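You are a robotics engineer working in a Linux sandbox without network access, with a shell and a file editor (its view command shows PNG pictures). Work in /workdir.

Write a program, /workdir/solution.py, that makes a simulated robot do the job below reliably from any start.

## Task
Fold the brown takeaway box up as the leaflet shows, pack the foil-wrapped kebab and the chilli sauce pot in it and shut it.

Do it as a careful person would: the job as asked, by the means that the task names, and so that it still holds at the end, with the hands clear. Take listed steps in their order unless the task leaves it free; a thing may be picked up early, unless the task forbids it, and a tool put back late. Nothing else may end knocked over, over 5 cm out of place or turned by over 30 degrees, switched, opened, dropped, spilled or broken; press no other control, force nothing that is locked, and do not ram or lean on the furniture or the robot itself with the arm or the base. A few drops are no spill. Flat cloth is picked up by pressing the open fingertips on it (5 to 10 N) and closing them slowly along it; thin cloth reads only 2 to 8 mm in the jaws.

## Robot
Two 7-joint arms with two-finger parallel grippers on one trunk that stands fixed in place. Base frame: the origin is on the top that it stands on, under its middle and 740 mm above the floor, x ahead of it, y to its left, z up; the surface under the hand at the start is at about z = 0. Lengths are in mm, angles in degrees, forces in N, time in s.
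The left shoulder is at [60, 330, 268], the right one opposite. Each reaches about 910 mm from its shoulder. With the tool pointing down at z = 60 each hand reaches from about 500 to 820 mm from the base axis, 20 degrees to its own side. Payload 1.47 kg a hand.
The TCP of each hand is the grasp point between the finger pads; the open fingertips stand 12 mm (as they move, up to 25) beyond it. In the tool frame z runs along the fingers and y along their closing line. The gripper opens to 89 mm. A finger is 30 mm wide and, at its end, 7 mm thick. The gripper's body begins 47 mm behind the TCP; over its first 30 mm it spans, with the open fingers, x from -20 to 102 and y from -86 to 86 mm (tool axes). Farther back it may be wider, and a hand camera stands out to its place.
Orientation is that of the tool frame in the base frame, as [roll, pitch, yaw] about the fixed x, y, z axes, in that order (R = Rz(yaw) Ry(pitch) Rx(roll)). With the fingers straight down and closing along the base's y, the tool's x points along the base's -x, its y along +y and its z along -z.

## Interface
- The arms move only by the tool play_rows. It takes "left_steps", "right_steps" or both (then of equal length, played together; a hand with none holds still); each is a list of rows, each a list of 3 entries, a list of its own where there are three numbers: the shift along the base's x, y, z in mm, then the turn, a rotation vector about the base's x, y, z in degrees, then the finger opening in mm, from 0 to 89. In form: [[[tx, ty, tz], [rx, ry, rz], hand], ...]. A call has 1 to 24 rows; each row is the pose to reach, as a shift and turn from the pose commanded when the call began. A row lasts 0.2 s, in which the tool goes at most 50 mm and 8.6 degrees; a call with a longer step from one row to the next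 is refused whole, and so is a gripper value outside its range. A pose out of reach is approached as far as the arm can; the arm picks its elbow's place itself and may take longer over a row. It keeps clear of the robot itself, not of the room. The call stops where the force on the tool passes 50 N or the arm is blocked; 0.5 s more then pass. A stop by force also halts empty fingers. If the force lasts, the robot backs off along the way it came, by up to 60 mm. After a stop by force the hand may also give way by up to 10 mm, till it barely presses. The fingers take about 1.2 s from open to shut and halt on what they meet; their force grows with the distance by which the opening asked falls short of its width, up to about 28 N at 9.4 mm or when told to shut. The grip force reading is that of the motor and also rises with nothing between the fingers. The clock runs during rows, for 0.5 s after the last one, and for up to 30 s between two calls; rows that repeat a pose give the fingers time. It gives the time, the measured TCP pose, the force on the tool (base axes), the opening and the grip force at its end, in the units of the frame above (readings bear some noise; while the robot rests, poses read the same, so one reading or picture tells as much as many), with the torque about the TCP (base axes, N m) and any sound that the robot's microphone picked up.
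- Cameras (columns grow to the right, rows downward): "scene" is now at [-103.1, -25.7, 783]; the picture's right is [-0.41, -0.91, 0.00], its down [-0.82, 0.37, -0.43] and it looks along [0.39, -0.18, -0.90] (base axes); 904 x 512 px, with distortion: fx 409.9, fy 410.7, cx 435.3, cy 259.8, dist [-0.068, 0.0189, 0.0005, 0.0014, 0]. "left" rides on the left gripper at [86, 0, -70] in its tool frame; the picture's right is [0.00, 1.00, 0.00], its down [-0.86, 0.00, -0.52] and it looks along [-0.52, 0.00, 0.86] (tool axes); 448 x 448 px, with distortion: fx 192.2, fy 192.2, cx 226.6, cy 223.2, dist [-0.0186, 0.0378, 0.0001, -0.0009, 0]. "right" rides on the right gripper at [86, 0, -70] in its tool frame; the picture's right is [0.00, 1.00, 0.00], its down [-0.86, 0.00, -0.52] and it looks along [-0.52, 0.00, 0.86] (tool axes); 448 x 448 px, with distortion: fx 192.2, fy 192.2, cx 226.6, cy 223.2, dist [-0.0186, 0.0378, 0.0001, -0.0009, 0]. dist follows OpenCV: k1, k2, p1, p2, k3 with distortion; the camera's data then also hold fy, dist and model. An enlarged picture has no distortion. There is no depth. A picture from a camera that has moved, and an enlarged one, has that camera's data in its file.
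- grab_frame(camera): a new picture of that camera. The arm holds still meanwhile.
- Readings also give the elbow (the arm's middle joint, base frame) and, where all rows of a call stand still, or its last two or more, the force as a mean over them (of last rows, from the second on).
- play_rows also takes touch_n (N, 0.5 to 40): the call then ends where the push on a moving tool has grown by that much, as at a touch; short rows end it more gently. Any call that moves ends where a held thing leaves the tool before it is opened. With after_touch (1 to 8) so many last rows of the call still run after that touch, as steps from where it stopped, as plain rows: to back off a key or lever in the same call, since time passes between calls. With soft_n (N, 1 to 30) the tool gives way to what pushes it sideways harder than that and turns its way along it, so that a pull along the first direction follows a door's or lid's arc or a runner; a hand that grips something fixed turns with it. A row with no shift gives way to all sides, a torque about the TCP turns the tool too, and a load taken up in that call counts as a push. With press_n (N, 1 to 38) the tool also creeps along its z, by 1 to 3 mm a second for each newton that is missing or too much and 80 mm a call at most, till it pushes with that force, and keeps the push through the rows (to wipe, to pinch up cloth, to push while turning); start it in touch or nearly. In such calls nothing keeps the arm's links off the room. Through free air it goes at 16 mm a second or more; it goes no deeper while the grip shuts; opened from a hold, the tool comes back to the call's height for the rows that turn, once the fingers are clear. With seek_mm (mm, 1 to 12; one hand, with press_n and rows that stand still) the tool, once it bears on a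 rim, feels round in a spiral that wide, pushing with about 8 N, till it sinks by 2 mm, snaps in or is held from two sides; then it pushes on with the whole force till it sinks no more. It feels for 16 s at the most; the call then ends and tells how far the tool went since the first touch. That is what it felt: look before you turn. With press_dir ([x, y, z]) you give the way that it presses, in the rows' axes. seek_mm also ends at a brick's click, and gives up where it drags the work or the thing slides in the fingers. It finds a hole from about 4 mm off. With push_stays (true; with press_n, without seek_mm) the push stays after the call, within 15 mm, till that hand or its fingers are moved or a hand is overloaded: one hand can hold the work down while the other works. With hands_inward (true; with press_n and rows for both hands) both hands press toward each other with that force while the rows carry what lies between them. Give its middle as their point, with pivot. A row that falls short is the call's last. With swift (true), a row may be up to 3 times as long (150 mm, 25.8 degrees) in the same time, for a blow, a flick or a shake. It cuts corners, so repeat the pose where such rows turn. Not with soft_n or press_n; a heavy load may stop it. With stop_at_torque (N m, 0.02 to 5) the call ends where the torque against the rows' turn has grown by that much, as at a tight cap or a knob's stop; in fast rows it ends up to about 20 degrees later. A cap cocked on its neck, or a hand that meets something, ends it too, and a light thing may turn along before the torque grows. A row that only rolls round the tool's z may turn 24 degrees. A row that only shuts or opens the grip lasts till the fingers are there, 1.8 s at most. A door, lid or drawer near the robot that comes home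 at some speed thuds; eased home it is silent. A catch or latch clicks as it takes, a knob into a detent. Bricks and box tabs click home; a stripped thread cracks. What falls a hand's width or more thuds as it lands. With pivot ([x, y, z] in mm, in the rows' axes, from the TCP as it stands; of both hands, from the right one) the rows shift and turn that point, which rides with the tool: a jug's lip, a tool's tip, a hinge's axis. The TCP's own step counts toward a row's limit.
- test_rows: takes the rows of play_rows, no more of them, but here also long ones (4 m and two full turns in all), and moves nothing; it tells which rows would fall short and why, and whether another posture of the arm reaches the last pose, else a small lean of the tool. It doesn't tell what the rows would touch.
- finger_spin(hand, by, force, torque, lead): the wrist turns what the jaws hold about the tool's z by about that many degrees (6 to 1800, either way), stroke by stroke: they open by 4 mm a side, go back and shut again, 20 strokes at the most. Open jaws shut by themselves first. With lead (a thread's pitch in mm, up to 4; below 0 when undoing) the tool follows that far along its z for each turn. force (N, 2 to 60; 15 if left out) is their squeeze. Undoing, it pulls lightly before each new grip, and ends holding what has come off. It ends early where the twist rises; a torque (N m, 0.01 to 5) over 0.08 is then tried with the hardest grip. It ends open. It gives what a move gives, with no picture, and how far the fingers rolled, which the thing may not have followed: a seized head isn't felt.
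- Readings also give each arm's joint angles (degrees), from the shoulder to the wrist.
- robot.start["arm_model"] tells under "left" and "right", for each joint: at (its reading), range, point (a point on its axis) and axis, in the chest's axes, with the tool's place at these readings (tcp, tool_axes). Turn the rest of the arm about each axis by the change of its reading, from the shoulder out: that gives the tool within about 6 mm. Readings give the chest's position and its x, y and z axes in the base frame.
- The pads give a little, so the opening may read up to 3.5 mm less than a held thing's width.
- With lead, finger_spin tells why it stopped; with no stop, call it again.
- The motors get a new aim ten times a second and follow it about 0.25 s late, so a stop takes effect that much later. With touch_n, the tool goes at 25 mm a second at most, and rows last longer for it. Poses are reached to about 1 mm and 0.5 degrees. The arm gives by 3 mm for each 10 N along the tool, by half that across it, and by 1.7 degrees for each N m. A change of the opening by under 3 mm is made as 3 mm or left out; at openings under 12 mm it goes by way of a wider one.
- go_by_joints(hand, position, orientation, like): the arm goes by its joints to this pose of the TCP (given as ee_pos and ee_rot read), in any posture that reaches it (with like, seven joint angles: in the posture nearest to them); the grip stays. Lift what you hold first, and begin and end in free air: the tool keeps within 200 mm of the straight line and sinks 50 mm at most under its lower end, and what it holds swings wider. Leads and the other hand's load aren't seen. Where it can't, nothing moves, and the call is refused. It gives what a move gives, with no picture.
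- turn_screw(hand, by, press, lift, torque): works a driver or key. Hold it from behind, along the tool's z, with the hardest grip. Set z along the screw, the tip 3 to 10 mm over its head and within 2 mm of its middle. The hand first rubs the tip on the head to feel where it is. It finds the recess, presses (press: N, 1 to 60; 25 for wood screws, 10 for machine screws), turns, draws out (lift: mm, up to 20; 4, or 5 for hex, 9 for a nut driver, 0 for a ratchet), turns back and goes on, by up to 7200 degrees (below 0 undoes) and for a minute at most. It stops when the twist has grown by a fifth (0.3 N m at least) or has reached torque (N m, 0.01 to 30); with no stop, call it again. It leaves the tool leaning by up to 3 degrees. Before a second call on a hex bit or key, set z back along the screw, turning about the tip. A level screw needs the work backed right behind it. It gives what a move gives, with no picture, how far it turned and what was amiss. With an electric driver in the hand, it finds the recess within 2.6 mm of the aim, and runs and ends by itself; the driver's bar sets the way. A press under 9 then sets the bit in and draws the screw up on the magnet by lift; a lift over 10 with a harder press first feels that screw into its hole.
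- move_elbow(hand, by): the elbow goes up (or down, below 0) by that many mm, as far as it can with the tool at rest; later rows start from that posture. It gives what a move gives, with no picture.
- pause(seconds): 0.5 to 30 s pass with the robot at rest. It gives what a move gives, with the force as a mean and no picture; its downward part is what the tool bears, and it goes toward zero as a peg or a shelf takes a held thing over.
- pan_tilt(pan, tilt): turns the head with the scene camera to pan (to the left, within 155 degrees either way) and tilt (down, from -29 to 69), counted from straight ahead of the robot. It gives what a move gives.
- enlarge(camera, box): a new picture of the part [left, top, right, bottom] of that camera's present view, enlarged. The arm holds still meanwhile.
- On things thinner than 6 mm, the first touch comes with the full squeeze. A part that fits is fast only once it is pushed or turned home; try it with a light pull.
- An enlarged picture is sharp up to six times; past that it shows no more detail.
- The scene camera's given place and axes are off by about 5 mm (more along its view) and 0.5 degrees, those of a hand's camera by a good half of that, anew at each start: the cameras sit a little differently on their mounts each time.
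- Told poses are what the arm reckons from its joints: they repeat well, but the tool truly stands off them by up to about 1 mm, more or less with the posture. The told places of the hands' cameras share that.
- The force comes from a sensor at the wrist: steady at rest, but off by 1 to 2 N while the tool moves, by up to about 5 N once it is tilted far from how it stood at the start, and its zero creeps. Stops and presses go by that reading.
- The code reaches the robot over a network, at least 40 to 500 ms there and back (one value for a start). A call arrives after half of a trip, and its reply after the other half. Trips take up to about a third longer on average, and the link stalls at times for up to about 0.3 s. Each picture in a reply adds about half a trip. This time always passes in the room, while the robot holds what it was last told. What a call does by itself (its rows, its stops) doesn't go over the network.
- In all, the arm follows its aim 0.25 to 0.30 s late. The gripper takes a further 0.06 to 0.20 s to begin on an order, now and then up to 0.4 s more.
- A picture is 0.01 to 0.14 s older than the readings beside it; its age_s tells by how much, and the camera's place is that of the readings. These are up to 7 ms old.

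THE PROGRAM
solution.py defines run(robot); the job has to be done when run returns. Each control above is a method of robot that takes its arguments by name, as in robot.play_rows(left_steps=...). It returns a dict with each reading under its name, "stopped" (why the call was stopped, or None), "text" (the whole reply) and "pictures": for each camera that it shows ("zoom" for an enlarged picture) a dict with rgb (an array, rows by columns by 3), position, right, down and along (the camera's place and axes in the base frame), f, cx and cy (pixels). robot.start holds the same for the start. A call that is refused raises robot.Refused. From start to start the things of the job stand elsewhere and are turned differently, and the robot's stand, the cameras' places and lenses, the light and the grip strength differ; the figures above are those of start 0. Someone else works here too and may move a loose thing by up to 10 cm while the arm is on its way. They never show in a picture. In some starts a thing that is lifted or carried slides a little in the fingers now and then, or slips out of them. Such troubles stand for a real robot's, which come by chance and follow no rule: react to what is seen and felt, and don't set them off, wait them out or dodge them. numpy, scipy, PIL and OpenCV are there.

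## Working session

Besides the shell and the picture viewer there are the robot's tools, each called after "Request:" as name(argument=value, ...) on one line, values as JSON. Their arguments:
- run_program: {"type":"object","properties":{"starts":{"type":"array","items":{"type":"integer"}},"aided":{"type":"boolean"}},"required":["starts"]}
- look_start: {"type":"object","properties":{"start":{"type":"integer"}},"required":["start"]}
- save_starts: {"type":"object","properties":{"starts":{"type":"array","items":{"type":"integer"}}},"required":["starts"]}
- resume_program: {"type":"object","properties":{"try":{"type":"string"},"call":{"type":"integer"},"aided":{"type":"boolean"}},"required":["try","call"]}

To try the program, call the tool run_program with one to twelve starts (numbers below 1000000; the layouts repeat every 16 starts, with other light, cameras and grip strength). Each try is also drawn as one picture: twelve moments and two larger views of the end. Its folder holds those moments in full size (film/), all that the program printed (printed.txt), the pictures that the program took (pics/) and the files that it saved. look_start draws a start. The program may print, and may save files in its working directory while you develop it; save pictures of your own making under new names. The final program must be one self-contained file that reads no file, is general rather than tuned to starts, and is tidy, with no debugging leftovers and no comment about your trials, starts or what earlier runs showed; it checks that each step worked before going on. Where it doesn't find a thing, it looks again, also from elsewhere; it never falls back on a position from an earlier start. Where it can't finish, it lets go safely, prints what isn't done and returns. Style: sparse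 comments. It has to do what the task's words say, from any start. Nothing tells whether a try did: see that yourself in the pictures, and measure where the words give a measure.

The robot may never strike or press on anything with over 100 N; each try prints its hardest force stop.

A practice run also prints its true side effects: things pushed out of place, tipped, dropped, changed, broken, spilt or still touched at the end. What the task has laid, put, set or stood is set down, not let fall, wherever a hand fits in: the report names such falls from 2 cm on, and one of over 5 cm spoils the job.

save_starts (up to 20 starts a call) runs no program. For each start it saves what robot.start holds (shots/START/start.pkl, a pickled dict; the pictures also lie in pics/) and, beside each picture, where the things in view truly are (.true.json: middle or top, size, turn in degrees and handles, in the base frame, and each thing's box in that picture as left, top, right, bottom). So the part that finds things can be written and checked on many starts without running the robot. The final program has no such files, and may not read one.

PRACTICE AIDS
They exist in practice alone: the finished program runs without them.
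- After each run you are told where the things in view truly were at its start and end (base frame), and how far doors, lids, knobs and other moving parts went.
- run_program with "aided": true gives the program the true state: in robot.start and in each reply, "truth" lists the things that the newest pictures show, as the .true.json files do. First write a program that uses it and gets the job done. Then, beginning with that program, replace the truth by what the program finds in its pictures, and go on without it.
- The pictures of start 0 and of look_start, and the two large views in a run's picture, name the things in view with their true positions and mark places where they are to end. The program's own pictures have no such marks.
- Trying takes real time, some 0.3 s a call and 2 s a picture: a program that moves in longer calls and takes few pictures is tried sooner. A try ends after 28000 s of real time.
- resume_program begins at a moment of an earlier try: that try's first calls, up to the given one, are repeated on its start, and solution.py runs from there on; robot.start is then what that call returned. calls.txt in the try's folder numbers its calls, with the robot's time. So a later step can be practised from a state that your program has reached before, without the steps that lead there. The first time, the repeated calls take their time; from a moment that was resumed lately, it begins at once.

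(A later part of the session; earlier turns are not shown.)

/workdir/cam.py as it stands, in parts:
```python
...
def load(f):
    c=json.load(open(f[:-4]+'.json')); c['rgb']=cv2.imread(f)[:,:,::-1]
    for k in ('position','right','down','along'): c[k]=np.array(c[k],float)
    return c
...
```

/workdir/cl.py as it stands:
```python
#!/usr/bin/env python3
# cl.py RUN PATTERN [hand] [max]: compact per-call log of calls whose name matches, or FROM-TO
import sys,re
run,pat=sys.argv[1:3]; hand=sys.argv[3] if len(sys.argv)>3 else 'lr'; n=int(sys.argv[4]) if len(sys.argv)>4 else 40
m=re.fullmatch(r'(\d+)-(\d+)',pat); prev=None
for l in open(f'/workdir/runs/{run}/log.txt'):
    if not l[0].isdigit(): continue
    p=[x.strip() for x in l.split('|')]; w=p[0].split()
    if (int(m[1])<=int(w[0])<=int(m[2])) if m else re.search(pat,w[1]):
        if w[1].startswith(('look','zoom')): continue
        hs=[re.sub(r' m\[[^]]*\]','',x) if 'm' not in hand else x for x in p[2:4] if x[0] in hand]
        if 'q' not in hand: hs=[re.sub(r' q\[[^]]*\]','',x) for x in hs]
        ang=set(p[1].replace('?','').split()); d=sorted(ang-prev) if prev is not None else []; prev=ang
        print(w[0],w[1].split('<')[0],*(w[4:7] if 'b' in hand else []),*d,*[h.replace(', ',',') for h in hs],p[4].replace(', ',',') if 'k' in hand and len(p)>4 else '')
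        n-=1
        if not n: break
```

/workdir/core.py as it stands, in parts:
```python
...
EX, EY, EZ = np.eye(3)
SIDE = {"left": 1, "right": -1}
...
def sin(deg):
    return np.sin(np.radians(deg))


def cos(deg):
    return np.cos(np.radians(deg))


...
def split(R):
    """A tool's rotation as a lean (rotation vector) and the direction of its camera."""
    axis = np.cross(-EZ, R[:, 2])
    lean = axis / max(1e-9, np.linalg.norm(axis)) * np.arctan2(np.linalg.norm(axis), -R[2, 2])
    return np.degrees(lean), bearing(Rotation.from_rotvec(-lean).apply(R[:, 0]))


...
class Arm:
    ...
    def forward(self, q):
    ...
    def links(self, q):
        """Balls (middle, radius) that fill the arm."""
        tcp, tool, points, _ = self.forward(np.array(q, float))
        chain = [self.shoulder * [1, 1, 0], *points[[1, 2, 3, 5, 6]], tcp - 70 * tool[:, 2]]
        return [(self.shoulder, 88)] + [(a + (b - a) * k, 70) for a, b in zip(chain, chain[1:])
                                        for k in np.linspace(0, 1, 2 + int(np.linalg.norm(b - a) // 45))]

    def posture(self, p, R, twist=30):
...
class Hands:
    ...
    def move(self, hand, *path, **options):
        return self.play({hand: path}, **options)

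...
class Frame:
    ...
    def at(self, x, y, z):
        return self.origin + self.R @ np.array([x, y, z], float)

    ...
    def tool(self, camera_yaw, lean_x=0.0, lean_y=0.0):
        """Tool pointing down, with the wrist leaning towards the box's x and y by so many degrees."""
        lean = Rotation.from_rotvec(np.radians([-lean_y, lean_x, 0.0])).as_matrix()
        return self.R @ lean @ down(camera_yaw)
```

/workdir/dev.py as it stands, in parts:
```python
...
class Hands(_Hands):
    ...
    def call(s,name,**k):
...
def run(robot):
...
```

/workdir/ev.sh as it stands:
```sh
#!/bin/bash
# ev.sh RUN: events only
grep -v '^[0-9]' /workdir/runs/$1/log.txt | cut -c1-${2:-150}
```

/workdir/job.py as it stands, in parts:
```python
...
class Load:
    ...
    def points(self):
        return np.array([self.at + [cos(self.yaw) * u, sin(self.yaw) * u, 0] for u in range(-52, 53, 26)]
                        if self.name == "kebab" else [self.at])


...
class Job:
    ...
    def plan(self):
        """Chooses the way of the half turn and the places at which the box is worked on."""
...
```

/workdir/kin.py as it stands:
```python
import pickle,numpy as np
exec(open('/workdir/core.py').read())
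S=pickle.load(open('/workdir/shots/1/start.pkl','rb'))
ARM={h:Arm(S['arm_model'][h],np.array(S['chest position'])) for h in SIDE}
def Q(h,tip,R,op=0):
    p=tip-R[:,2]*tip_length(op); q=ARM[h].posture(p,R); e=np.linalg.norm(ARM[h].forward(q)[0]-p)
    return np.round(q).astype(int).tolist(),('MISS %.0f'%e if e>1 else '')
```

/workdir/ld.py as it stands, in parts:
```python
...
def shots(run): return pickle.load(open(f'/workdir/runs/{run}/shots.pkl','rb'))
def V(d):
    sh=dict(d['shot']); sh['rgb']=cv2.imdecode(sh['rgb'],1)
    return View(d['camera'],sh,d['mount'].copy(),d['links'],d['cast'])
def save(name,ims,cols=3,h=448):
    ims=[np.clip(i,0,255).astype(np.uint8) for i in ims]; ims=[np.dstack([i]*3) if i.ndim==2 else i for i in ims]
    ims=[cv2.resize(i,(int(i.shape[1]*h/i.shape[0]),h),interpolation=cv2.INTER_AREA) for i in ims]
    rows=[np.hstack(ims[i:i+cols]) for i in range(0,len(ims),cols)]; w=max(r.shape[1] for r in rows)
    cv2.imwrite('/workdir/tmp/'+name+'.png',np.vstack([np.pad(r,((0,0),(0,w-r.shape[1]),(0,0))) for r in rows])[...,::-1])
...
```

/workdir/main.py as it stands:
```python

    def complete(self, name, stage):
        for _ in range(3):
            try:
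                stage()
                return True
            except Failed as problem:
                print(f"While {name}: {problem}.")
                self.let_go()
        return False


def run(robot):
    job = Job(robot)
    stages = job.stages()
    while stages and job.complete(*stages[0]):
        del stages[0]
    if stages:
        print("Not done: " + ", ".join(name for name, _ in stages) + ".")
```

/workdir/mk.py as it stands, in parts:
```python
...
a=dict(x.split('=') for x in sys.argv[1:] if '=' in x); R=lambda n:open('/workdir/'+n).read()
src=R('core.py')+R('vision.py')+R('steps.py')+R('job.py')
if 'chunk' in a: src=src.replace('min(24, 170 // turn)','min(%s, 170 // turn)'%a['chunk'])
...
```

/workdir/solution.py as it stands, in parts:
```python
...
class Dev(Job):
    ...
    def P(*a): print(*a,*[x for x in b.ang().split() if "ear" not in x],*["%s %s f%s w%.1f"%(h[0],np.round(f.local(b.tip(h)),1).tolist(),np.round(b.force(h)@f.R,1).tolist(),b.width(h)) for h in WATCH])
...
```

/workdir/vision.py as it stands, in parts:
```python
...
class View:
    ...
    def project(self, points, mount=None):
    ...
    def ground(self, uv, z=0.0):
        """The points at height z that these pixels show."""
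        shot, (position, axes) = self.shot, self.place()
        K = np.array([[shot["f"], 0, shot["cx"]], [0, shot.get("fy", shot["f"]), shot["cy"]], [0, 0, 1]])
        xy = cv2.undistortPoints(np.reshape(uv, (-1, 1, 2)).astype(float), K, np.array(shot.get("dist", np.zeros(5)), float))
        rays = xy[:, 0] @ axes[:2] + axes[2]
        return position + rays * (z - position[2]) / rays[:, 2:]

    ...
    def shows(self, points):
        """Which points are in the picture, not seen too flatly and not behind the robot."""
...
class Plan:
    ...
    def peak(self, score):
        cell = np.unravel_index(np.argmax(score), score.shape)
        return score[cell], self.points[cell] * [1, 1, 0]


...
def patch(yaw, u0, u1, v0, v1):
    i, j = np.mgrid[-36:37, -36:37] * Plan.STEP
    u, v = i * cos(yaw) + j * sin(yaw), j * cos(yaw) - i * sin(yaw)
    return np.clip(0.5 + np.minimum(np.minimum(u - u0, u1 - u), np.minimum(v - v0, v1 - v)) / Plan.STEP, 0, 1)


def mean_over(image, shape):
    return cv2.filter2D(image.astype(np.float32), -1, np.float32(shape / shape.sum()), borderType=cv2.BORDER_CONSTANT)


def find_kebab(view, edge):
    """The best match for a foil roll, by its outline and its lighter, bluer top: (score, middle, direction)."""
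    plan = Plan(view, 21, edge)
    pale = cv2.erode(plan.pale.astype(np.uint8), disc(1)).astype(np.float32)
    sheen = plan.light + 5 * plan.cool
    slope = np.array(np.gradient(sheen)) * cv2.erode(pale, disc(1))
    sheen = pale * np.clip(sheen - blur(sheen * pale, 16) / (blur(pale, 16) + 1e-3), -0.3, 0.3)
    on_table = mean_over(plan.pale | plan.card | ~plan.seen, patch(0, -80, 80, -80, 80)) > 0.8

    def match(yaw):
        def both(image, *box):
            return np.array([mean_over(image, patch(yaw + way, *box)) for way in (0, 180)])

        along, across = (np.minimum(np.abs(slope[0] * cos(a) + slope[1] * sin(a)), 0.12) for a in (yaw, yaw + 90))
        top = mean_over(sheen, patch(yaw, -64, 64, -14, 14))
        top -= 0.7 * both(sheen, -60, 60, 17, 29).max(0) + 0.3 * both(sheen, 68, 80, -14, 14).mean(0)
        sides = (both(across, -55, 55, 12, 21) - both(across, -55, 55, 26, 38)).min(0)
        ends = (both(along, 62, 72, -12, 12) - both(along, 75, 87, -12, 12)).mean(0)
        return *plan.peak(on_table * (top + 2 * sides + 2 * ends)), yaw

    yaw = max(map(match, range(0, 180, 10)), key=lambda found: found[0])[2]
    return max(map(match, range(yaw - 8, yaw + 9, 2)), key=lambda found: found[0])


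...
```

Request:
resume_program(try="056_start7", call=151, aided=true)

```text
start 7: the program ran to its end; ended at 422 s after 14 calls; force stops 0; side effects: tk box front is still touched; picture: runs/058_start7/film.png
truly, at the start (base frame, mm): brown takeaway box middle [222.0, 207.0, 1.0], turned 99.0 degrees; foil-wrapped kebab middle [171.0, -240.0, 15.0], turned -18.0 degrees; brown takeaway box inside top [218.0, 206.0, 2.0], turned 99.0 degrees; chilli sauce pot middle [156.0, 563.0, 14.0], turned -7.0 degrees; pickle pot middle [85.0, 490.0, 14.0], turned 90.0 degrees; brown takeaway box left front ear middle [332.0, 96.0, 1.0], turned to -0.0 degrees (shut 90.0, open 0.0); brown takeaway box left wall top middle [247.0, 46.0, 1.0], turned to 0.0 degrees (shut 90.0, open 0.0); brown takeaway box left inner wall middle [252.0, 14.0, 1.0], turned to 0.0 degrees (shut 90.0, open 0.0); brown takeaway box front wall middle [314.0, 221.0, 1.0], turned to 0.0 degrees (shut 90.0, open 0.0); brown takeaway box left outer wall middle [242.0, 78.0, 1.0], turned to 0.0 degrees (shut 90.0, open 0.0); garlic sauce pot middle [285.0, 490.0, 14.0], turned 90.0 degrees; brown takeaway box right inner wall middle [192.0, 400.0, 1.0], turned to 0.0 degrees (shut 90.0, open 0.0); brown takeaway box right wall top middle [197.0, 368.0, 1.0], turned to 0.0 degrees (shut 90.0, open 0.0); brown takeaway box left back ear middle [150.0, 68.0, 1.0], turned to 0.0 degrees (shut 90.0, open 0.0); brown takeaway box right back ear middle [111.0, 318.0, 1.0], turned to 0.0 degrees (shut 90.0, open 0.0); brown takeaway box right outer wall middle [202.0, 336.0, 1.0], turned to 0.0 degrees (shut 90.0, open 0.0)
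truly, at the end (base frame, mm): brown takeaway box middle [344.0, -29.0, 1.0], turned -105.0 degrees; foil-wrapped kebab middle [171.0, -240.0, 15.0], turned -18.0 degrees; brown takeaway box inside top [348.0, -30.0, 2.0], turned -105.0 degrees; brown takeaway box right front ear middle [285.0, -115.0, 30.0], turned to 89.8 degrees (shut 90.0, open 0.0); brown takeaway box left wall top middle [370.0, 67.0, 61.0], turned to 88.7 degrees (shut 90.0, open 0.0); brown takeaway box left front ear middle [336.0, 76.0, 30.0], turned to 89.6 degrees (shut 90.0, open 0.0); brown takeaway box front wall middle [283.0, -12.0, 31.0], turned to 89.8 degrees (shut 90.0, open 0.0); brown takeaway box left inner wall middle [369.0, 64.0, 32.0], turned to 90.6 degrees (shut 90.0, open 0.0); brown takeaway box left outer wall middle [370.0, 69.0, 31.0], turned to 89.6 degrees (shut 90.0, open 0.0); brown takeaway box right outer wall middle [310.0, -155.0, 1.0], turned to 0.3 degrees (shut 90.0, open 0.0); brown takeaway box right back ear middle [353.0, -133.0, 30.0], turned to 90.1 degrees (shut 90.0, open 0.0); brown takeaway box left lid wing middle [432.0, 67.0, 126.0], turned to 1.3 degrees (shut 90.0, open 0.0); brown takeaway box left back ear middle [404.0, 57.0, 30.0], turned to 89.6 degrees (shut 90.0, open 0.0); brown takeaway box right wall top middle [302.0, -187.0, 1.0], turned to -0.2 degrees (shut 90.0, open 0.0); brown takeaway box lid middle [403.0, -44.0, 123.0], turned to 3.3 degrees (shut 90.0, open 0.0); brown takeaway box back wall middle [406.0, -45.0, 31.0], turned to 89.7 degrees (shut 90.0, open 0.0)
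truly, parts that move: brown takeaway box left front ear turns from 90 (shut) to 0 (open) degrees: -0 at the start, -0 to 90.6 on the way, 89.6 at the end; brown takeaway box left wall top turns from 90 (shut) to 0 (open) degrees: 0 at the start, 0 to 103.2 on the way, 88.7 at the end; brown takeaway box left inner wall turns from 90 (shut) to 0 (open) degrees: 0 at the start, 0 to 95 on the way, 90.6 at the end; brown takeaway box front wall turns from 90 (shut) to 0 (open) degrees: 0 at the start, 0 to 89.8 on the way, 89.8 at the end; brown takeaway box left outer wall turns from 90 (shut) to 0 (open) degrees: 0 at the start, 0 to 90.4 on the way, 89.6 at the end; brown takeaway box right inner wall turns from 90 (shut) to 0 (open) degrees: 0 at the start, 0 to 0.1 on the way, 0.1 at the end; brown takeaway box right wall top turns from 90 (shut) to 0 (open) degrees: 0 at the start, -0.2 to 0 on the way, -0.2 at the end; brown takeaway box left back ear turns from 90 (shut) to 0 (open) degrees: 0 at the start, 0 to 91.3 on the way, 89.6 at the end
low back=90 front=90 Linner=50 Louter=90 Lwalltop=103 lid=3? l [37.6, -87.2, 13.1] f[0.4, 0.9, 0.8] w31.2
24 2.2 back=90 front=90 Linner=58 Louter=90 Lwalltop=103 lid=3? l [37.8, -89.4, 12.3] f[-0.1, -2.0, 0.0] w22.8
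21 2.7 back=90 front=90 Linner=62 Louter=90 Lwalltop=101 lid=3? l [37.8, -92.0, 12.9] f[-0.4, 1.0, -0.1] w20.8
18 4.2 back=90 front=90 Linner=72 Louter=89 Lwalltop=94 lid=3? l [37.4, -93.1, 13.2] f[-0.0, 2.4, 0.2] w18.4
15 0.1 back=90 front=90 Linner=94 Louter=90 Lwalltop=85 lid=3? l [38.4, -95.1, 12.6] f[0.0, 0.3, -0.1] w14.4
12 0.1 back=90 front=90 Linner=94 Louter=90 Lwalltop=85 lid=3? l [38.9, -96.3, 12.5] f[0.1, 0.5, -0.1] w11.5
9 0.1 back=90 front=90 Linner=94 Louter=90 Lwalltop=86 lid=3? l [38.0, -98.3, 12.7] f[0.0, 0.2, -0.2] w8.4
6 2.6 back=90 front=90 Linner=94 Louter=90 Lwalltop=87 lid=3? l [38.7, -99.0, 12.7] f[0.2, 1.5, -0.1] w6.5
push back=90 front=90 Linner=92 Louter=90 Lwalltop=89 lid=3? l [37.4, -98.5, 8.9] f[0.6, 1.5, 4.6] w6.5
open back=90 front=90 Linner=91 Louter=90 Lwalltop=89 lid=3? l [38.1, -99.7, 7.2] f[-0.3, 0.2, 0.0] w40.4
up back=90 front=90 Linner=91 Louter=90 Lwalltop=89 lid=3 l [45.2, -98.1, 79.8] f[-0.1, 0.1, -0.4] w0.0
```

```bash
cd /workdir && cat > /tmp/a.py <<'E'
exec(open('/workdir/ld.py').read())
S=[d for d in shots('056_start13') if 36<=d['n']<=56]
ims=[]
for d in S:
    v=V(d); sc,at,yaw=find_kebab(v,335); print(d['n'],d['camera'],'dist' in d['shot'],round(float(sc),2),np.round(at[:2]),yaw)
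    if d['n'] in(37,40,47,48,55):
        im=cv2.imdecode(d['shot']['rgb'],1).copy(); cv2.circle(im,tuple(np.round(v.project(at+EZ*21)).astype(int).tolist()),6,(255,0,0),2); ims.append(im)
save('a',ims,3,380)
E
python3 /tmp/a.py
```

```text
37 scene True 0.17 [158. 335.] 24
38 scene False 0.16 [155. 335.] 22
39 left True 0.18 [ 55. -80.] 80
40 right True 0.14 [ 132. -192.] 68
43 left True 0.12 [165. 420.] 18
44 scene True 0.18 [258. -95.] 164
47 left True 0.12 [215. 622.] 102
48 scene True 0.33 [250. 388.] 60
55 left True 0.15 [165. 435.] -4
```

View /workdir/tmp/a.png

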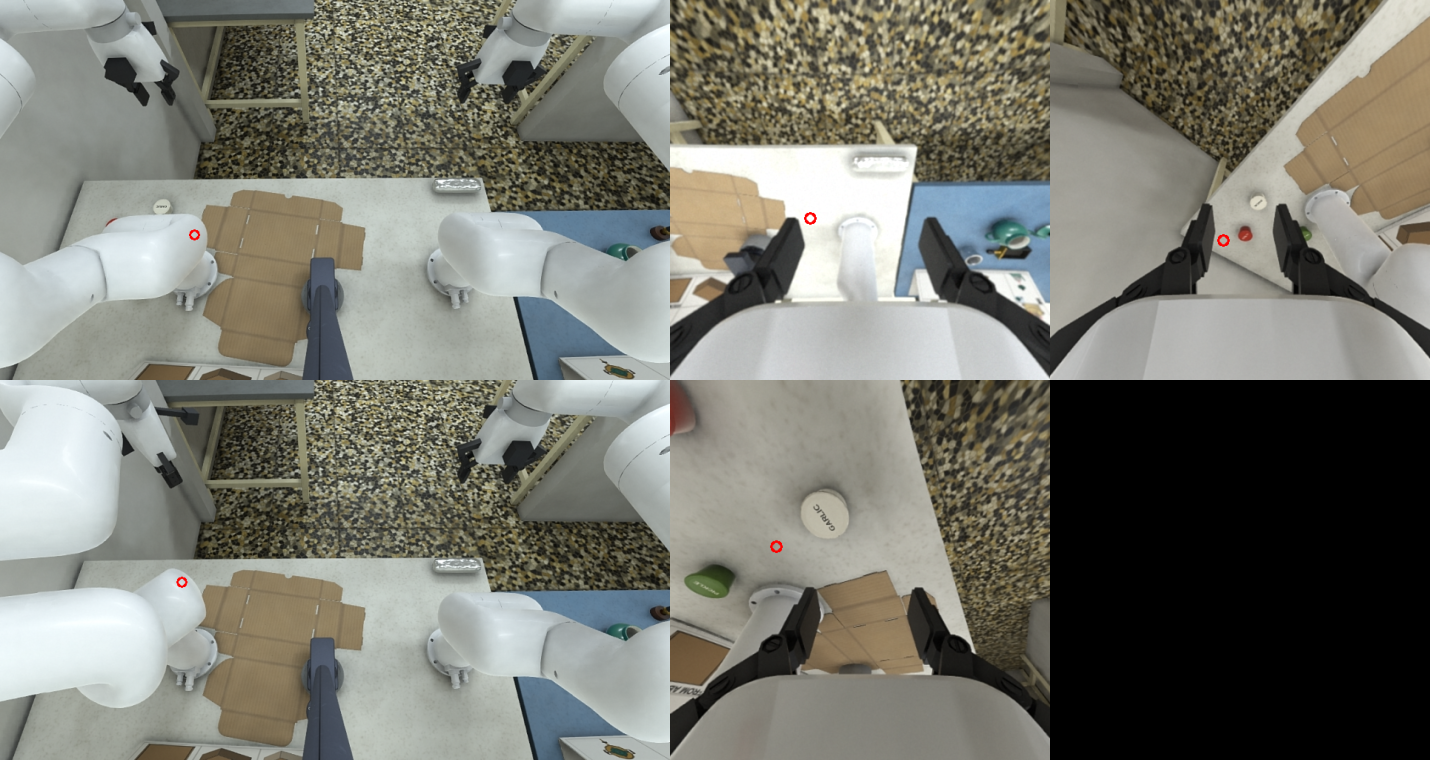

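```bash
cd /workdir && cat > /tmp/a.py <<'E'
exec(open('/workdir/ld.py').read())
import re
st=pickle.load(open('/workdir/shots/13/start.pkl','rb')); chest=np.array(st['chest position']); A={h:Arm(st['arm_model'][h],chest) for h in SIDE}
Q={}
for l in open('/workdir/runs/056_start13/log.txt'):
    if l[0].isdigit(): Q[int(l.split()[0])]=[eval(x) for x in re.findall(r'q(\[[^]]*\])',l)]
ims=[]
for d in shots('056_start13'):
    if d['n'] in(37,48,44,63) :
        v=V(d); im=cv2.imdecode(d['shot']['rgb'],1).copy()
        extra=[]
        for h,q in zip(SIDE,Q[d['n']]):
            _,_,pts,ax=A[h].forward(np.array(q,float)); print(h,np.round(pts[:3]).tolist(),np.round(ax[1],2))
            extra+=[(A[h].shoulder+k*50*ax[1],70) for k in(-1,1)]
        g=np.stack(np.indices(im.shape[:2])[::-1],-1); P=v.ground(g).reshape(*g.shape[:2],3)
        m=v.shows(P); v.links=v.links+extra; m2=v.shows(P)
        im[~m]=im[~m]*[1,.6,.6]; im[m&~m2]=im[m&~m2]*[.5,.5,1]; ims.append(im[230:])
save('a',ims,2,240)
E
python3 /tmp/a.py | head -4
```

```text
left [[60.0, 330.0, 268.0], [60.0, 330.0, 268.0], [-108.0, 321.0, 508.0]] [-0.05  1.    0.  ]
right [[60.0, -330.0, 268.0], [60.0, -330.0, 268.0], [-112.0, -324.0, 505.0]] [0.03 1.   0.  ]
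left [[60.0, 330.0, 268.0], [60.0, 330.0, 268.0], [-15.0, 318.0, 551.0]] [-0.16  0.99  0.  ]
right [[60.0, -330.0, 268.0], [60.0, -330.0, 268.0], [-112.0, -324.0, 505.0]] [0.03 1.   0.  ]
```

View /workdir/tmp/a.png

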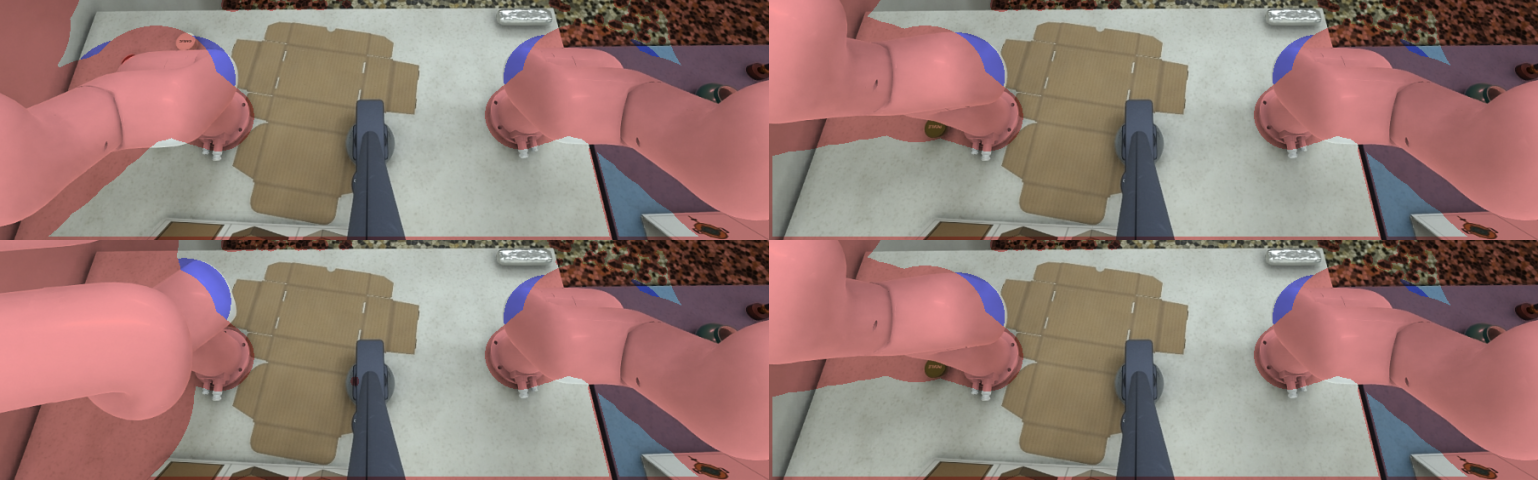

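```bash
cd /workdir && python3 - <<'E'
s=open('core.py').read()
s=s.replace('''        tcp, tool, points, _ = self.forward(np.array(q, float))
        chain = [self.shoulder * [1, 1, 0], *points[[1, 2, 3, 5, 6]], tcp - 70 * tool[:, 2]]
        return [(self.shoulder, 88)] + [(a + (b - a) * k, 70) for a, b in zip(chain, chain[1:])
                                        for k in np.linspace(0, 1, 2 + int(np.linalg.norm(b - a) // 45))]
''','''        tcp, tool, points, axes = self.forward(np.array(q, float))
        chain = [self.shoulder * [1, 1, 0], *points[[1, 2, 3, 5, 6]], tcp - 70 * tool[:, 2]]
        shoulder = [(self.shoulder + axes[1] * out, radius) for out, radius in ((-60, 72), (0, 88), (60, 72))]
        return shoulder + [(a + (b - a) * k, 70) for a, b in zip(chain, chain[1:])
                           for k in np.linspace(0, 1, 2 + int(np.linalg.norm(b - a) // 45))]
''')
open('core.py','w').write(s)
s=open('vision.py').read()
s=s.replace("on_table = mean_over(plan.pale | plan.card | ~plan.seen, patch(0, -80, 80, -80, 80)) > 0.8",
"foreign = plan.seen & ~plan.pale & ~plan.card")
s=s.replace("        return *plan.peak(on_table * (top","        on_table = mean_over(foreign, patch(yaw, -85, 85, -45, 45)) < 0.2\n        return *plan.peak(on_table * (top")
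open('vision.py','w').write(s)
E
head -5 kin.py; cat > /tmp/k.py <<'E'
exec(open('/workdir/ld.py').read())
import re,time
from multiprocessing import Pool
def job(run):
    n=int(run.split('start')[1]); st=pickle.load(open(f'/workdir/shots/{n%16}/start.pkl','rb')); chest=np.array(st['chest position']); A={h:Arm(st['arm_model'][h],chest) for h in SIDE}
    Q={}
    for l in open(f'/workdir/runs/{run}/log.txt'):
        if l[0].isdigit(): Q[int(l.split()[0])]=[eval(x) for x in re.findall(r'q(\[[^]]*\])',l)]
    edge=335 if n%16 in(13,15) else 385; out=[]
    S=[d for d in shots(run) if d['stage'] in(0,1,9) and d['n']<140+200*(n!=13)]
    for d in S[:34]:
        d['links']=[b for h,q in zip(SIDE,Q[d['n']]) for b in A[h].links(q)]
        v=V(d); sc,at,yaw=find_kebab(v,edge); t=d['truth'].get('foil-wrapped kebab')
        if not t: continue
        c=np.array(t['centre'],float); e=np.linalg.norm(at[:2]-c[:2]); vis=v.shows(c+np.array([[cos(t['yaw'])*u,sin(t['yaw'])*u,0] for u in(-60,0,60)])).all()
        out.append((run,d['n'],d['camera'][0]+('z' if 'dist' not in d['shot'] else ''),round(float(sc),2),round(e),bool(vis),np.round(at[:2]).tolist()))
    return out
runs=['051_start2','051_start3','054_start9','054_start12','056_start0','056_start13','056_start14','056_start7']
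with Pool(2) as p: R=sum(p.map(job,runs),[])
T=[r for r in R if r[4]<15]; F=[r for r in R if r[4]>=15]
print(len(T),'true; lowest',sorted(r[3] for r in T)[:14],'errs',sorted(r[4] for r in T)[-6:])
print('false top'); [print(r) for r in sorted(F,key=lambda r:-r[3])[:6]]
print('visible but missed'); [print(r) for r in R if r[5] and (r[4]>=15 or r[3]<.27)]
E
time python3 /tmp/k.py
```

```text
import pickle,numpy as np
exec(open('/workdir/core.py').read())
S=pickle.load(open('/workdir/shots/1/start.pkl','rb'))
ARM={h:Arm(S['arm_model'][h],np.array(S['chest position'])) for h in SIDE}
def Q(h,tip,R,op=0):
99 true; lowest [0.2, 0.2, 0.27, 0.27, 0.28, 0.29, 0.29, 0.29, 0.33, 0.34, 0.34, 0.34, 0.34, 0.34] errs [11, 13, 14, 14, 14, 14]
false top
('056_start14', 77, 'sz', 0.34, 15, False, [300.0, -310.0])
('056_start14', 49, 'sz', 0.33, 15, False, [300.0, -310.0])
('056_start14', 93, 'sz', 0.32, 15, False, [300.0, -310.0])
('051_start3', 10, 'l', 0.29, 102, True, [310.0, -38.0])
('056_start14', 39, 'l', 0.27, 503, False, [10.0, 82.0])
('056_start14', 69, 'l', 0.26, 504, False, [8.0, 82.0])
visible but missed
('051_start2', 232, 'sz', 0.17, 48, True, [260.0, 50.0])
('051_start2', 234, 'r', 0.18, 77, True, [222.0, -38.0])
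('051_start3', 10, 'l', 0.29, 102, True, [310.0, -38.0])
('051_start3', 232, 'sz', 0.16, 69, True, [218.0, -20.0])
('051_start3', 234, 'r', 0.2, 6, True, [282.0, -2.0])
('056_start0', 248, 'sz', 0.18, 323, True, [308.0, 292.0])
('056_start0', 250, 'r', 0.2, 22, True, [275.0, -50.0])
real	3m18.728s
user	6m11.877s
sys	0m0.813s
```

```bash
cd /workdir && cat > /tmp/a.py <<'E'
exec(open('/workdir/ld.py').read())
ims=[]
for run,n,at in (('051_start3',10,(310,-38)),('056_start14',39,(10,82)),('056_start14',77,(300,-310))):
    d=[d for d in shots(run) if d['n']==n][0]; v=V(d); print(d['truth']['foil-wrapped kebab']['centre'])
    im=cv2.imdecode(d['shot']['rgb'],1).copy(); cv2.circle(im,tuple(np.round(v.project([*at,21])).astype(int).tolist()),6,(255,0,0),2); ims.append(im)
save('a',ims,3,400)
E
python3 /tmp/a.py; ./ev.sh 051_start3 | head -8;  ./cl.py 056_start14 50-82 lrb
```

```text
[234.0, -106.0, 15.0]
[311.0, -320.0, 15.0]
[311.0, -320.0, 15.0]
 #13 spot kebab [-1.5 -1.5] 1
 #13 spot chilli [ 1.9 -0.2] 
== 0 #13 t16 elbow 0  
 #17 loc lr 0.7 0.3 -0.1 > 0.6 0.2 -0.1 [np.float64(0.89)]
 #17 spot chilli [ 1.7 -0.2] 
 #17 spot kebab [-1.5 -4. ] -3
 #22 spot kebab [-1.5  1. ] -1
 #35 loc lr 0.6 0.2 -0.1 > 0.6 0.2 -0.1 [np.float64(0.89)]
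51 catch_edge 226.6 124.8 -26.8 l [147,25,8] f[-0.4,-0.5,-0.5] w0.0 r [-28,2,0] f[2.1,-4.3,17.8] w88.7 
52 touch 226.6 124.8 -26.8 l [147,25,0] f[0.1,-0.4,0.0] w0.0 r [-28,2,0] f[2.2,-4.3,17.8] w88.7 
53 touch 226.6 125.0 -26.7 l [138,26,1] f[0.9,-0.2,-0.6] w0.0 r [-28,2,0] f[1.7,-4.3,17.7] w88.7 
54 press 225.8 126.4 -26.3 l [138,24,2] f[6.0,1.0,-0.8] w0.0 r [-28,2,0] f[0.7,-4.0,17.5] w88.7 
55 catch_edge 225.0 127.0 -26.5 front=12 l [137,24,13] f[5.7,1.5,-1.6] w0.0 r [-28,2,0] f[-0.5,-3.8,17.1] w88.7 
56 lift_front 224.4 127.6 -26.3 front=5 l [115,24,44] f[0.0,-0.3,-0.6] w0.0 r [-28,2,0] f[-1.0,-3.7,18.3] w89.3 
57 lift_front 224.4 127.6 -26.3 l [150,23,30] f[-0.4,-0.2,-0.3] w0.0 r [-28,1,0] f[-1.2,-4.1,18.1] w87.9 
58 lift_front 224.6 127.6 -26.3 l [153,32,34] f[0.1,-0.5,-0.6] w0.0 r [-28,1,0] f[-1.2,-4.2,18.1] w87.9 
59 scoop_front 224.6 127.6 -26.3 l [107,33,14] f[-0.4,0.4,-0.9] w55.1 r [-28,1,0] f[-1.2,-4.2,18.0] w87.9 
60 scoop_front 224.8 127.8 -26.2 l [69,32,42] f[0.5,0.3,-0.5] w55.1 r [-28,1,0] f[-1.1,-4.2,18.7] w87.9 
61 scoop_front 224.8 127.8 -26.2 l [78,32,37] f[0.0,0.4,-0.2] w0.0 r [-28,1,0] f[-1.1,-4.2,18.5] w87.9 
62 pinch 224.8 127.8 -26.2 l [77,32,35] f[0.1,0.3,-0.2] w0.0 r [-28,1,0] f[-1.1,-4.0,18.5] w87.9 
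63 withdraw 225.0 127.2 -26.4 l [91,33,78] f[0.2,0.1,-0.6] w0.0 r [-27,-1,36] f[0.7,-0.1,-0.3] w85.3 
64 withdraw 225.0 127.2 -26.4 l [100,33,280] f[0.0,0.0,-0.5] w0.0 r [22,28,269] f[0.1,-0.4,-0.5] w85.3 
65 swing 225.0 127.2 -26.4 l [24,255,299] f[0.1,-0.4,-0.5] w0.0 r [22,28,269] f[-0.0,-0.2,-0.5] w85.3 
66 swing 225.1 127.1 -26.2 l [25,255,299] f[-0.0,-0.4,-0.5] w0.0 r [330,-365,300] f[-0.0,-0.1,-0.3] w85.3 
71 swing 225.0 127.2 -26.4 l [24,255,300] f[-0.0,-0.6,-0.6] w0.0 r [-29,1,161] f[0.2,-0.1,-0.4] w85.3 
72 line_up 225.0 127.2 -26.4 l [24,255,300] f[-0.0,-0.6,-0.6] w0.0 r [-29,1,161] f[0.2,-0.1,-0.4] w85.3 
73 hold 225.0 127.2 -26.4 l [25,255,300] f[0.1,-0.5,-0.6] w0.0 r [-29,1,10] f[0.3,-0.5,-0.2] w85.3 
74 touch 225.0 127.2 -26.4 l [25,255,300] f[0.1,-0.5,-0.7] w0.0 r [-28,1,2] f[0.1,-0.2,0.9] w85.3 
75 press 225.0 127.2 -26.4 l [25,255,300] f[0.1,-0.5,-0.4] w0.0 r [-28,3,0] f[2.0,-4.9,18.3] w88.7 
76 swing 225.0 127.2 -26.4 l [147,25,130] f[-0.2,-0.3,-0.4] w0.0 r [-28,3,0] f[2.6,-4.3,18.4] w88.4 
79 catch_edge 224.2 127.2 -26.2 l [148,26,20] f[-0.1,-0.7,-0.3] w0.0 r [-28,3,2] f[-0.3,-0.4,4.9] w85.3 
80 withdraw 224.2 127.2 -26.2 l [147,26,280] f[-0.5,-0.4,-0.8] w0.0 r [25,30,278] f[0.3,-0.4,-0.4] w84.7 
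81 swing 224.2 127.2 -26.2 l [26,256,300] f[-0.3,-0.4,-0.8] w0.0 r [25,30,278] f[0.1,-0.5,-0.4] w84.7 
82 swing 224.1 127.1 -26.2 l [26,256,300] f[-0.4,-0.5,-0.8] w0.0 r [331,-362,300] f[-0.0,-0.2,-0.5] w84.7 
```

View /workdir/tmp/a.png

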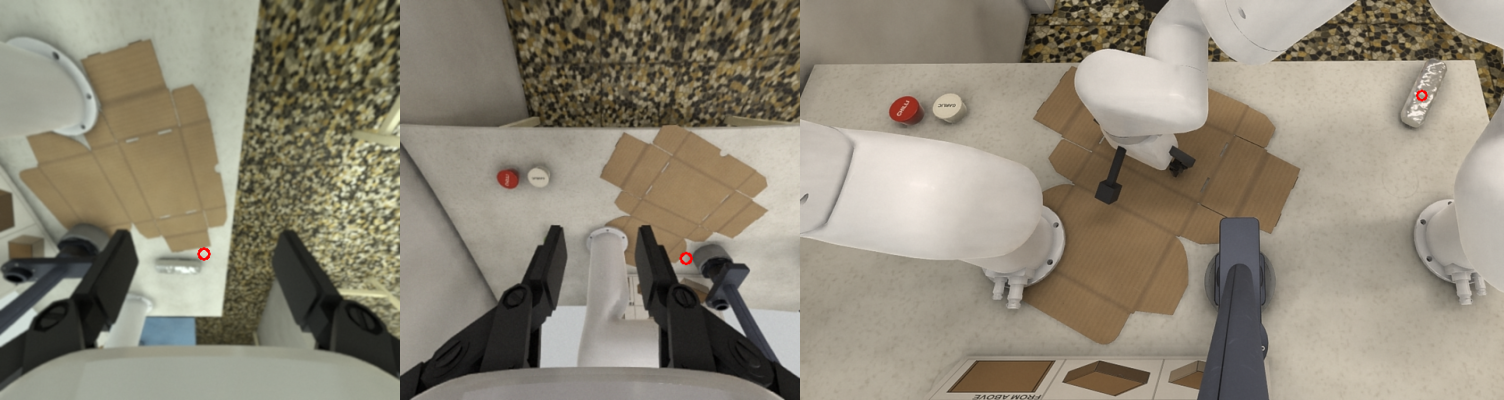

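```bash
cd /workdir && ./cl.py 056_start14 48-51 lrqm; ./cl.py 056_start14 75-79 lrqm;  ./cl.py 056_start14 92-96 lrq; sed -n '79p;51p' runs/056_start14/calls.txt | cut -c1-400; echo; ./cl.py 056_start0 18-34 lrqk; ./ev.sh 056_start0 | sed -n 1,22p
```

```text
48 swing l [147,24,130] f[0.0,-0.5,-0.4] w0.0 m[0.06,-0.03,0.0] q[10,-10,28,140,6,49,8] r [-28,3,0] f[1.9,-4.2,17.8] w88.7 m[-0.29,0.42,0.07] q[50,28,24,122,-23,36,-62] 
51 catch_edge l [147,25,8] f[-0.4,-0.5,-0.5] w0.0 m[0.03,-0.09,-0.01] q[11,9,27,145,-10,26,20] r [-28,2,0] f[2.1,-4.3,17.8] w88.7 m[-0.29,0.42,0.06] q[50,28,24,122,-23,36,-62] 
75 press l [25,255,300] f[0.1,-0.5,-0.4] w0.0 m[0.07,-0.01,-0.01] q[-2,-35,0,132,0,82,-3] r [-28,3,0] f[2.0,-4.9,18.3] w88.7 m[-0.32,0.44,-0.02] q[49,28,25,122,-24,36,-62] 
76 swing l [147,25,130] f[-0.2,-0.3,-0.4] w0.0 m[0.02,-0.03,0.0] q[9,-11,29,140,7,48,7] r [-28,3,0] f[2.6,-4.3,18.4] w88.4 m[-0.28,0.43,0.04] q[49,28,25,122,-24,36,-62] 
79 catch_edge l [148,26,20] f[-0.1,-0.7,-0.3] w0.0 m[0.08,-0.04,-0.01] q[9,7,29,146,-7,28,17] r [-28,3,2] f[-0.3,-0.4,4.9] w85.3 m[0.12,0.02,0.06] q[49,28,25,122,-24,36,-62] 
92 swing l [147,25,130] f[0.2,-0.1,-0.2] w0.0 q[10,-11,28,140,7,49,7] r [-28,2,0] f[2.1,-4.8,17.7] w88.4 q[50,28,24,122,-24,36,-62] 
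95 catch_edge l [147,25,8] f[-0.4,-0.3,-1.0] w0.0 q[10,9,28,146,-9,26,19] r [-28,2,0] f[2.2,-4.8,17.9] w88.4 q[50,28,24,122,-24,36,-62] 
96 touch l [147,26,0] f[0.1,-0.2,-0.2] w0.0 q[10,10,27,146,-12,24,20] r [-28,2,0] f[2.2,-4.8,17.8] w88.4 q[50,28,24,122,-24,36,-62] 
51 115.8 s play_rows
79 182.7 s play_rows

18 grip l [293,375,300] f[-0.1,-0.2,0.0] w84.8 q[-2,-35,0,134,0,81,-3] r [39,-266,300] f[-0.1,0.2,0.1] w88.8 q[-2,-35,-1,134,0,81,-2] f[216.0,-458.0,15.0] y-158.0 t0 c[33.0,112.0,14.0] y53.0 t0
19 swing l [-28,-1,159] f[0.1,0.2,-0.1] w84.8 q[42,6,33,121,-7,55,-80] r [39,-266,300] f[-0.2,0.3,0.1] w88.8 q[-2,-35,-1,134,0,81,-2] f[216.0,-458.0,15.0] y-158.0 t0 c[33.0,112.0,14.0] y53.0 t0
20 line_up l [-28,-1,159] f[0.1,0.2,-0.1] w84.8 q[42,6,33,121,-7,55,-80] r [39,-266,300] f[-0.2,0.3,0.1] w88.8 q[-2,-35,-1,134,0,81,-2] f[216.0,-458.0,15.0] y-158.0 t0 c[33.0,112.0,14.0] y53.0 t0
21 hold l [-28,-1,11] f[-0.1,0.0,0.0] w84.8 q[49,23,24,126,-22,34,-68] r [39,-266,300] f[-0.1,0.3,0.2] w88.8 q[-2,-35,-1,134,0,81,-2] f[216.0,-458.0,15.0] y-158.0 t0 c[33.0,112.0,14.0] y53.0 t0
22 touch l [-27,-1,2] f[0.3,0.1,0.7] w84.8 q[49,24,24,126,-23,33,-67] r [39,-266,300] f[-0.3,0.3,0.1] w88.8 q[-2,-35,-1,134,0,81,-2] f[216.0,-458.0,15.0] y-158.0 t0 c[33.0,112.0,14.0] y53.0 t0
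23 press l [-27,-3,0] f[1.8,3.8,17.3] w88.3 q[49,25,24,126,-23,34,-68] r [39,-266,300] f[-0.2,0.2,0.2] w88.8 q[-2,-35,-1,134,0,81,-2] f[216.0,-458.0,15.0] y-158.0 t0 c[33.0,112.0,14.0] y53.0 t0
24 grip l [-27,-2,0] f[1.8,3.8,17.2] w88.3 q[49,25,24,126,-23,34,-68] r [39,-265,300] f[-0.2,0.3,0.2] w0.0 q[-2,-35,-1,134,0,81,-2] f[216.0,-458.0,15.0] y-158.0 t0 c[33.0,112.0,14.0] y53.0 t0
25 swing l [-27,-3,0] f[1.7,3.7,17.6] w88.3 q[49,25,24,126,-23,34,-68] r [147,-26,130] f[-0.4,0.1,0.0] w0.0 q[9,-10,29,139,6,48,12] f[216.0,-458.0,15.0] y-158.0 t0 c[33.0,112.0,14.0] y53.0 t0
28 catch_edge l [-27,-3,0] f[1.8,3.9,17.5] w88.3 q[49,25,24,126,-23,34,-68] r [148,-25,9] f[0.1,0.2,0.5] w0.0 q[10,10,28,144,-11,26,25] f[216.0,-458.0,15.0] y-158.0 t0 c[33.0,112.0,14.0] y53.0 t0
29 touch l [-27,-3,0] f[1.8,3.8,17.6] w88.3 q[49,25,24,126,-23,34,-68] r [149,-25,0] f[-0.2,-0.0,0.0] w0.0 q[10,12,26,144,-13,25,26] f[216.0,-458.0,15.0] y-158.0 t0 c[33.0,112.0,14.0] y53.0 t0
30 touch l [-27,-3,0] f[1.5,3.8,17.5] w88.3 q[49,25,24,126,-23,34,-68] r [138,-26,1] f[-0.1,-0.4,0.1] w0.0 q[10,10,27,147,-12,24,26] f[216.0,-458.0,15.0] y-158.0 t0 c[33.0,112.0,14.0] y53.0 t0
31 press l [-26,-3,2] f[0.1,0.4,3.8] w85.6 q[49,25,24,126,-22,34,-68] r [141,-26,1] f[-0.2,0.1,-0.2] w0.0 q[10,9,27,147,-12,23,26] f[216.0,-458.0,15.0] y-158.0 t0 c[33.0,112.0,14.0] y53.0 t0
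32 withdraw l [-14,-9,121] f[0.3,0.5,-0.2] w84.8 q[43,11,31,122,-10,50,-79] r [139,-26,127] f[-0.3,0.2,-0.1] w0.0 q[10,-12,28,142,7,47,12] f[216.0,-458.0,15.0] y-158.0 t0 c[33.0,112.0,14.0] y53.0 t0
33 withdraw l [23,-24,221] f[0.0,0.0,0.0] w84.8 q[39,6,30,110,-6,66,-87] r [173,-40,239] f[-0.4,0.1,0.0] w0.0 q[9,-14,25,125,6,66,9] f[216.0,-458.0,15.0] y-158.0 t0 c[33.0,112.0,14.0] y53.0 t0
34 withdraw l [23,-24,220] f[-0.1,-0.1,-0.1] w84.8 q[39,6,30,110,-6,66,-87] r [173,-40,238] f[-0.4,0.1,0.0] w0.0 q[9,-14,25,125,6,66,9] f[216.0,-458.0,15.0] y-158.0 t0 c[33.0,112.0,14.0] y53.0 t0
 #13 spot kebab [-3.5  0.5] -2
 #13 spot chilli [ 1.  -1.6] 
== 0 #13 t18 elbow 0  
 #17 loc lr 0.4 -1.1 0.0 > 0.3 -1.0 0.0 [0.93]
 #17 spot chilli [ 1.3 -1.4] 
 #17 spot kebab [-3.5  0.5] -2
 #27 loc r 0.2 -0.9 0.1 > 0.6 -0.9 0.1 [0.9]
   [31] stops so far: 1, the hardest at 50 N | stopped in row 4 (left hand): the force on the tool passed its limit at 50 N (the readings are from aft
!! 1 #31 the arm stopped in row 4 (left hand): the force on the tool passed its limit at 50 N (the readings are from after the stop); the commanded po
   [32] left hand out of reach, approached as far as the arm can: row 9 (row 9: the arm would meet the other arm; short by 5.0 mm and 0.0 degrees) | s
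   [33] left hand out of reach, approached as far as the arm can: row 9 (row 9: the arm would meet the other arm; short by 14.0 mm and 0.0 degrees) | 
   [34] left hand out of reach, approached as far as the arm can: row 1 (row 1: the arm would meet the other arm; short by 14.0 mm and 0.0 degrees) | 
 #38 loc lr 3.2 -0.8 0.3 > 0.0 -0.5 0.2 [0.88]
 #38 spot chilli [ 1.3 -1.2] 
 #38 spot kebab missing
   [39] stops so far: 1, the hardest at 50 N
   [40] stops so far: 1, the hardest at 50 N
 #42 spot kebab missing
   [43] stops so far: 1, the hardest at 50 N
   [44] stops so far: 1, the hardest at 50 N
 #46 spot kebab missing
   [47] stops so far: 1, the hardest at 50 N
```

```bash
cd /workdir && ./cl.py 056_start0 35-60 lk | awk '{print $1,$2,$6,$7}' | uniq -f2 | head; cat > tmp/x.py <<'E'
b.opening['right']=85
P('start')
try:
    b.move('left',(f.at(147,25,30),),(f.at(147,25,9),)); P('down')
except Failed as e: P(e)
for i in range(12):
    r=b.call('pause',seconds=1); P(i,b.last['right_finger_force'])
E
./mk.py run=056_start14 begin=1 exp=tmp/x.py at=78 watch=lr
```

```text
39 swing w84.8 f[216.0,-458.0,15.0]
57 press w88.3 f[216.0,-458.0,15.0]
resume at call 13
```

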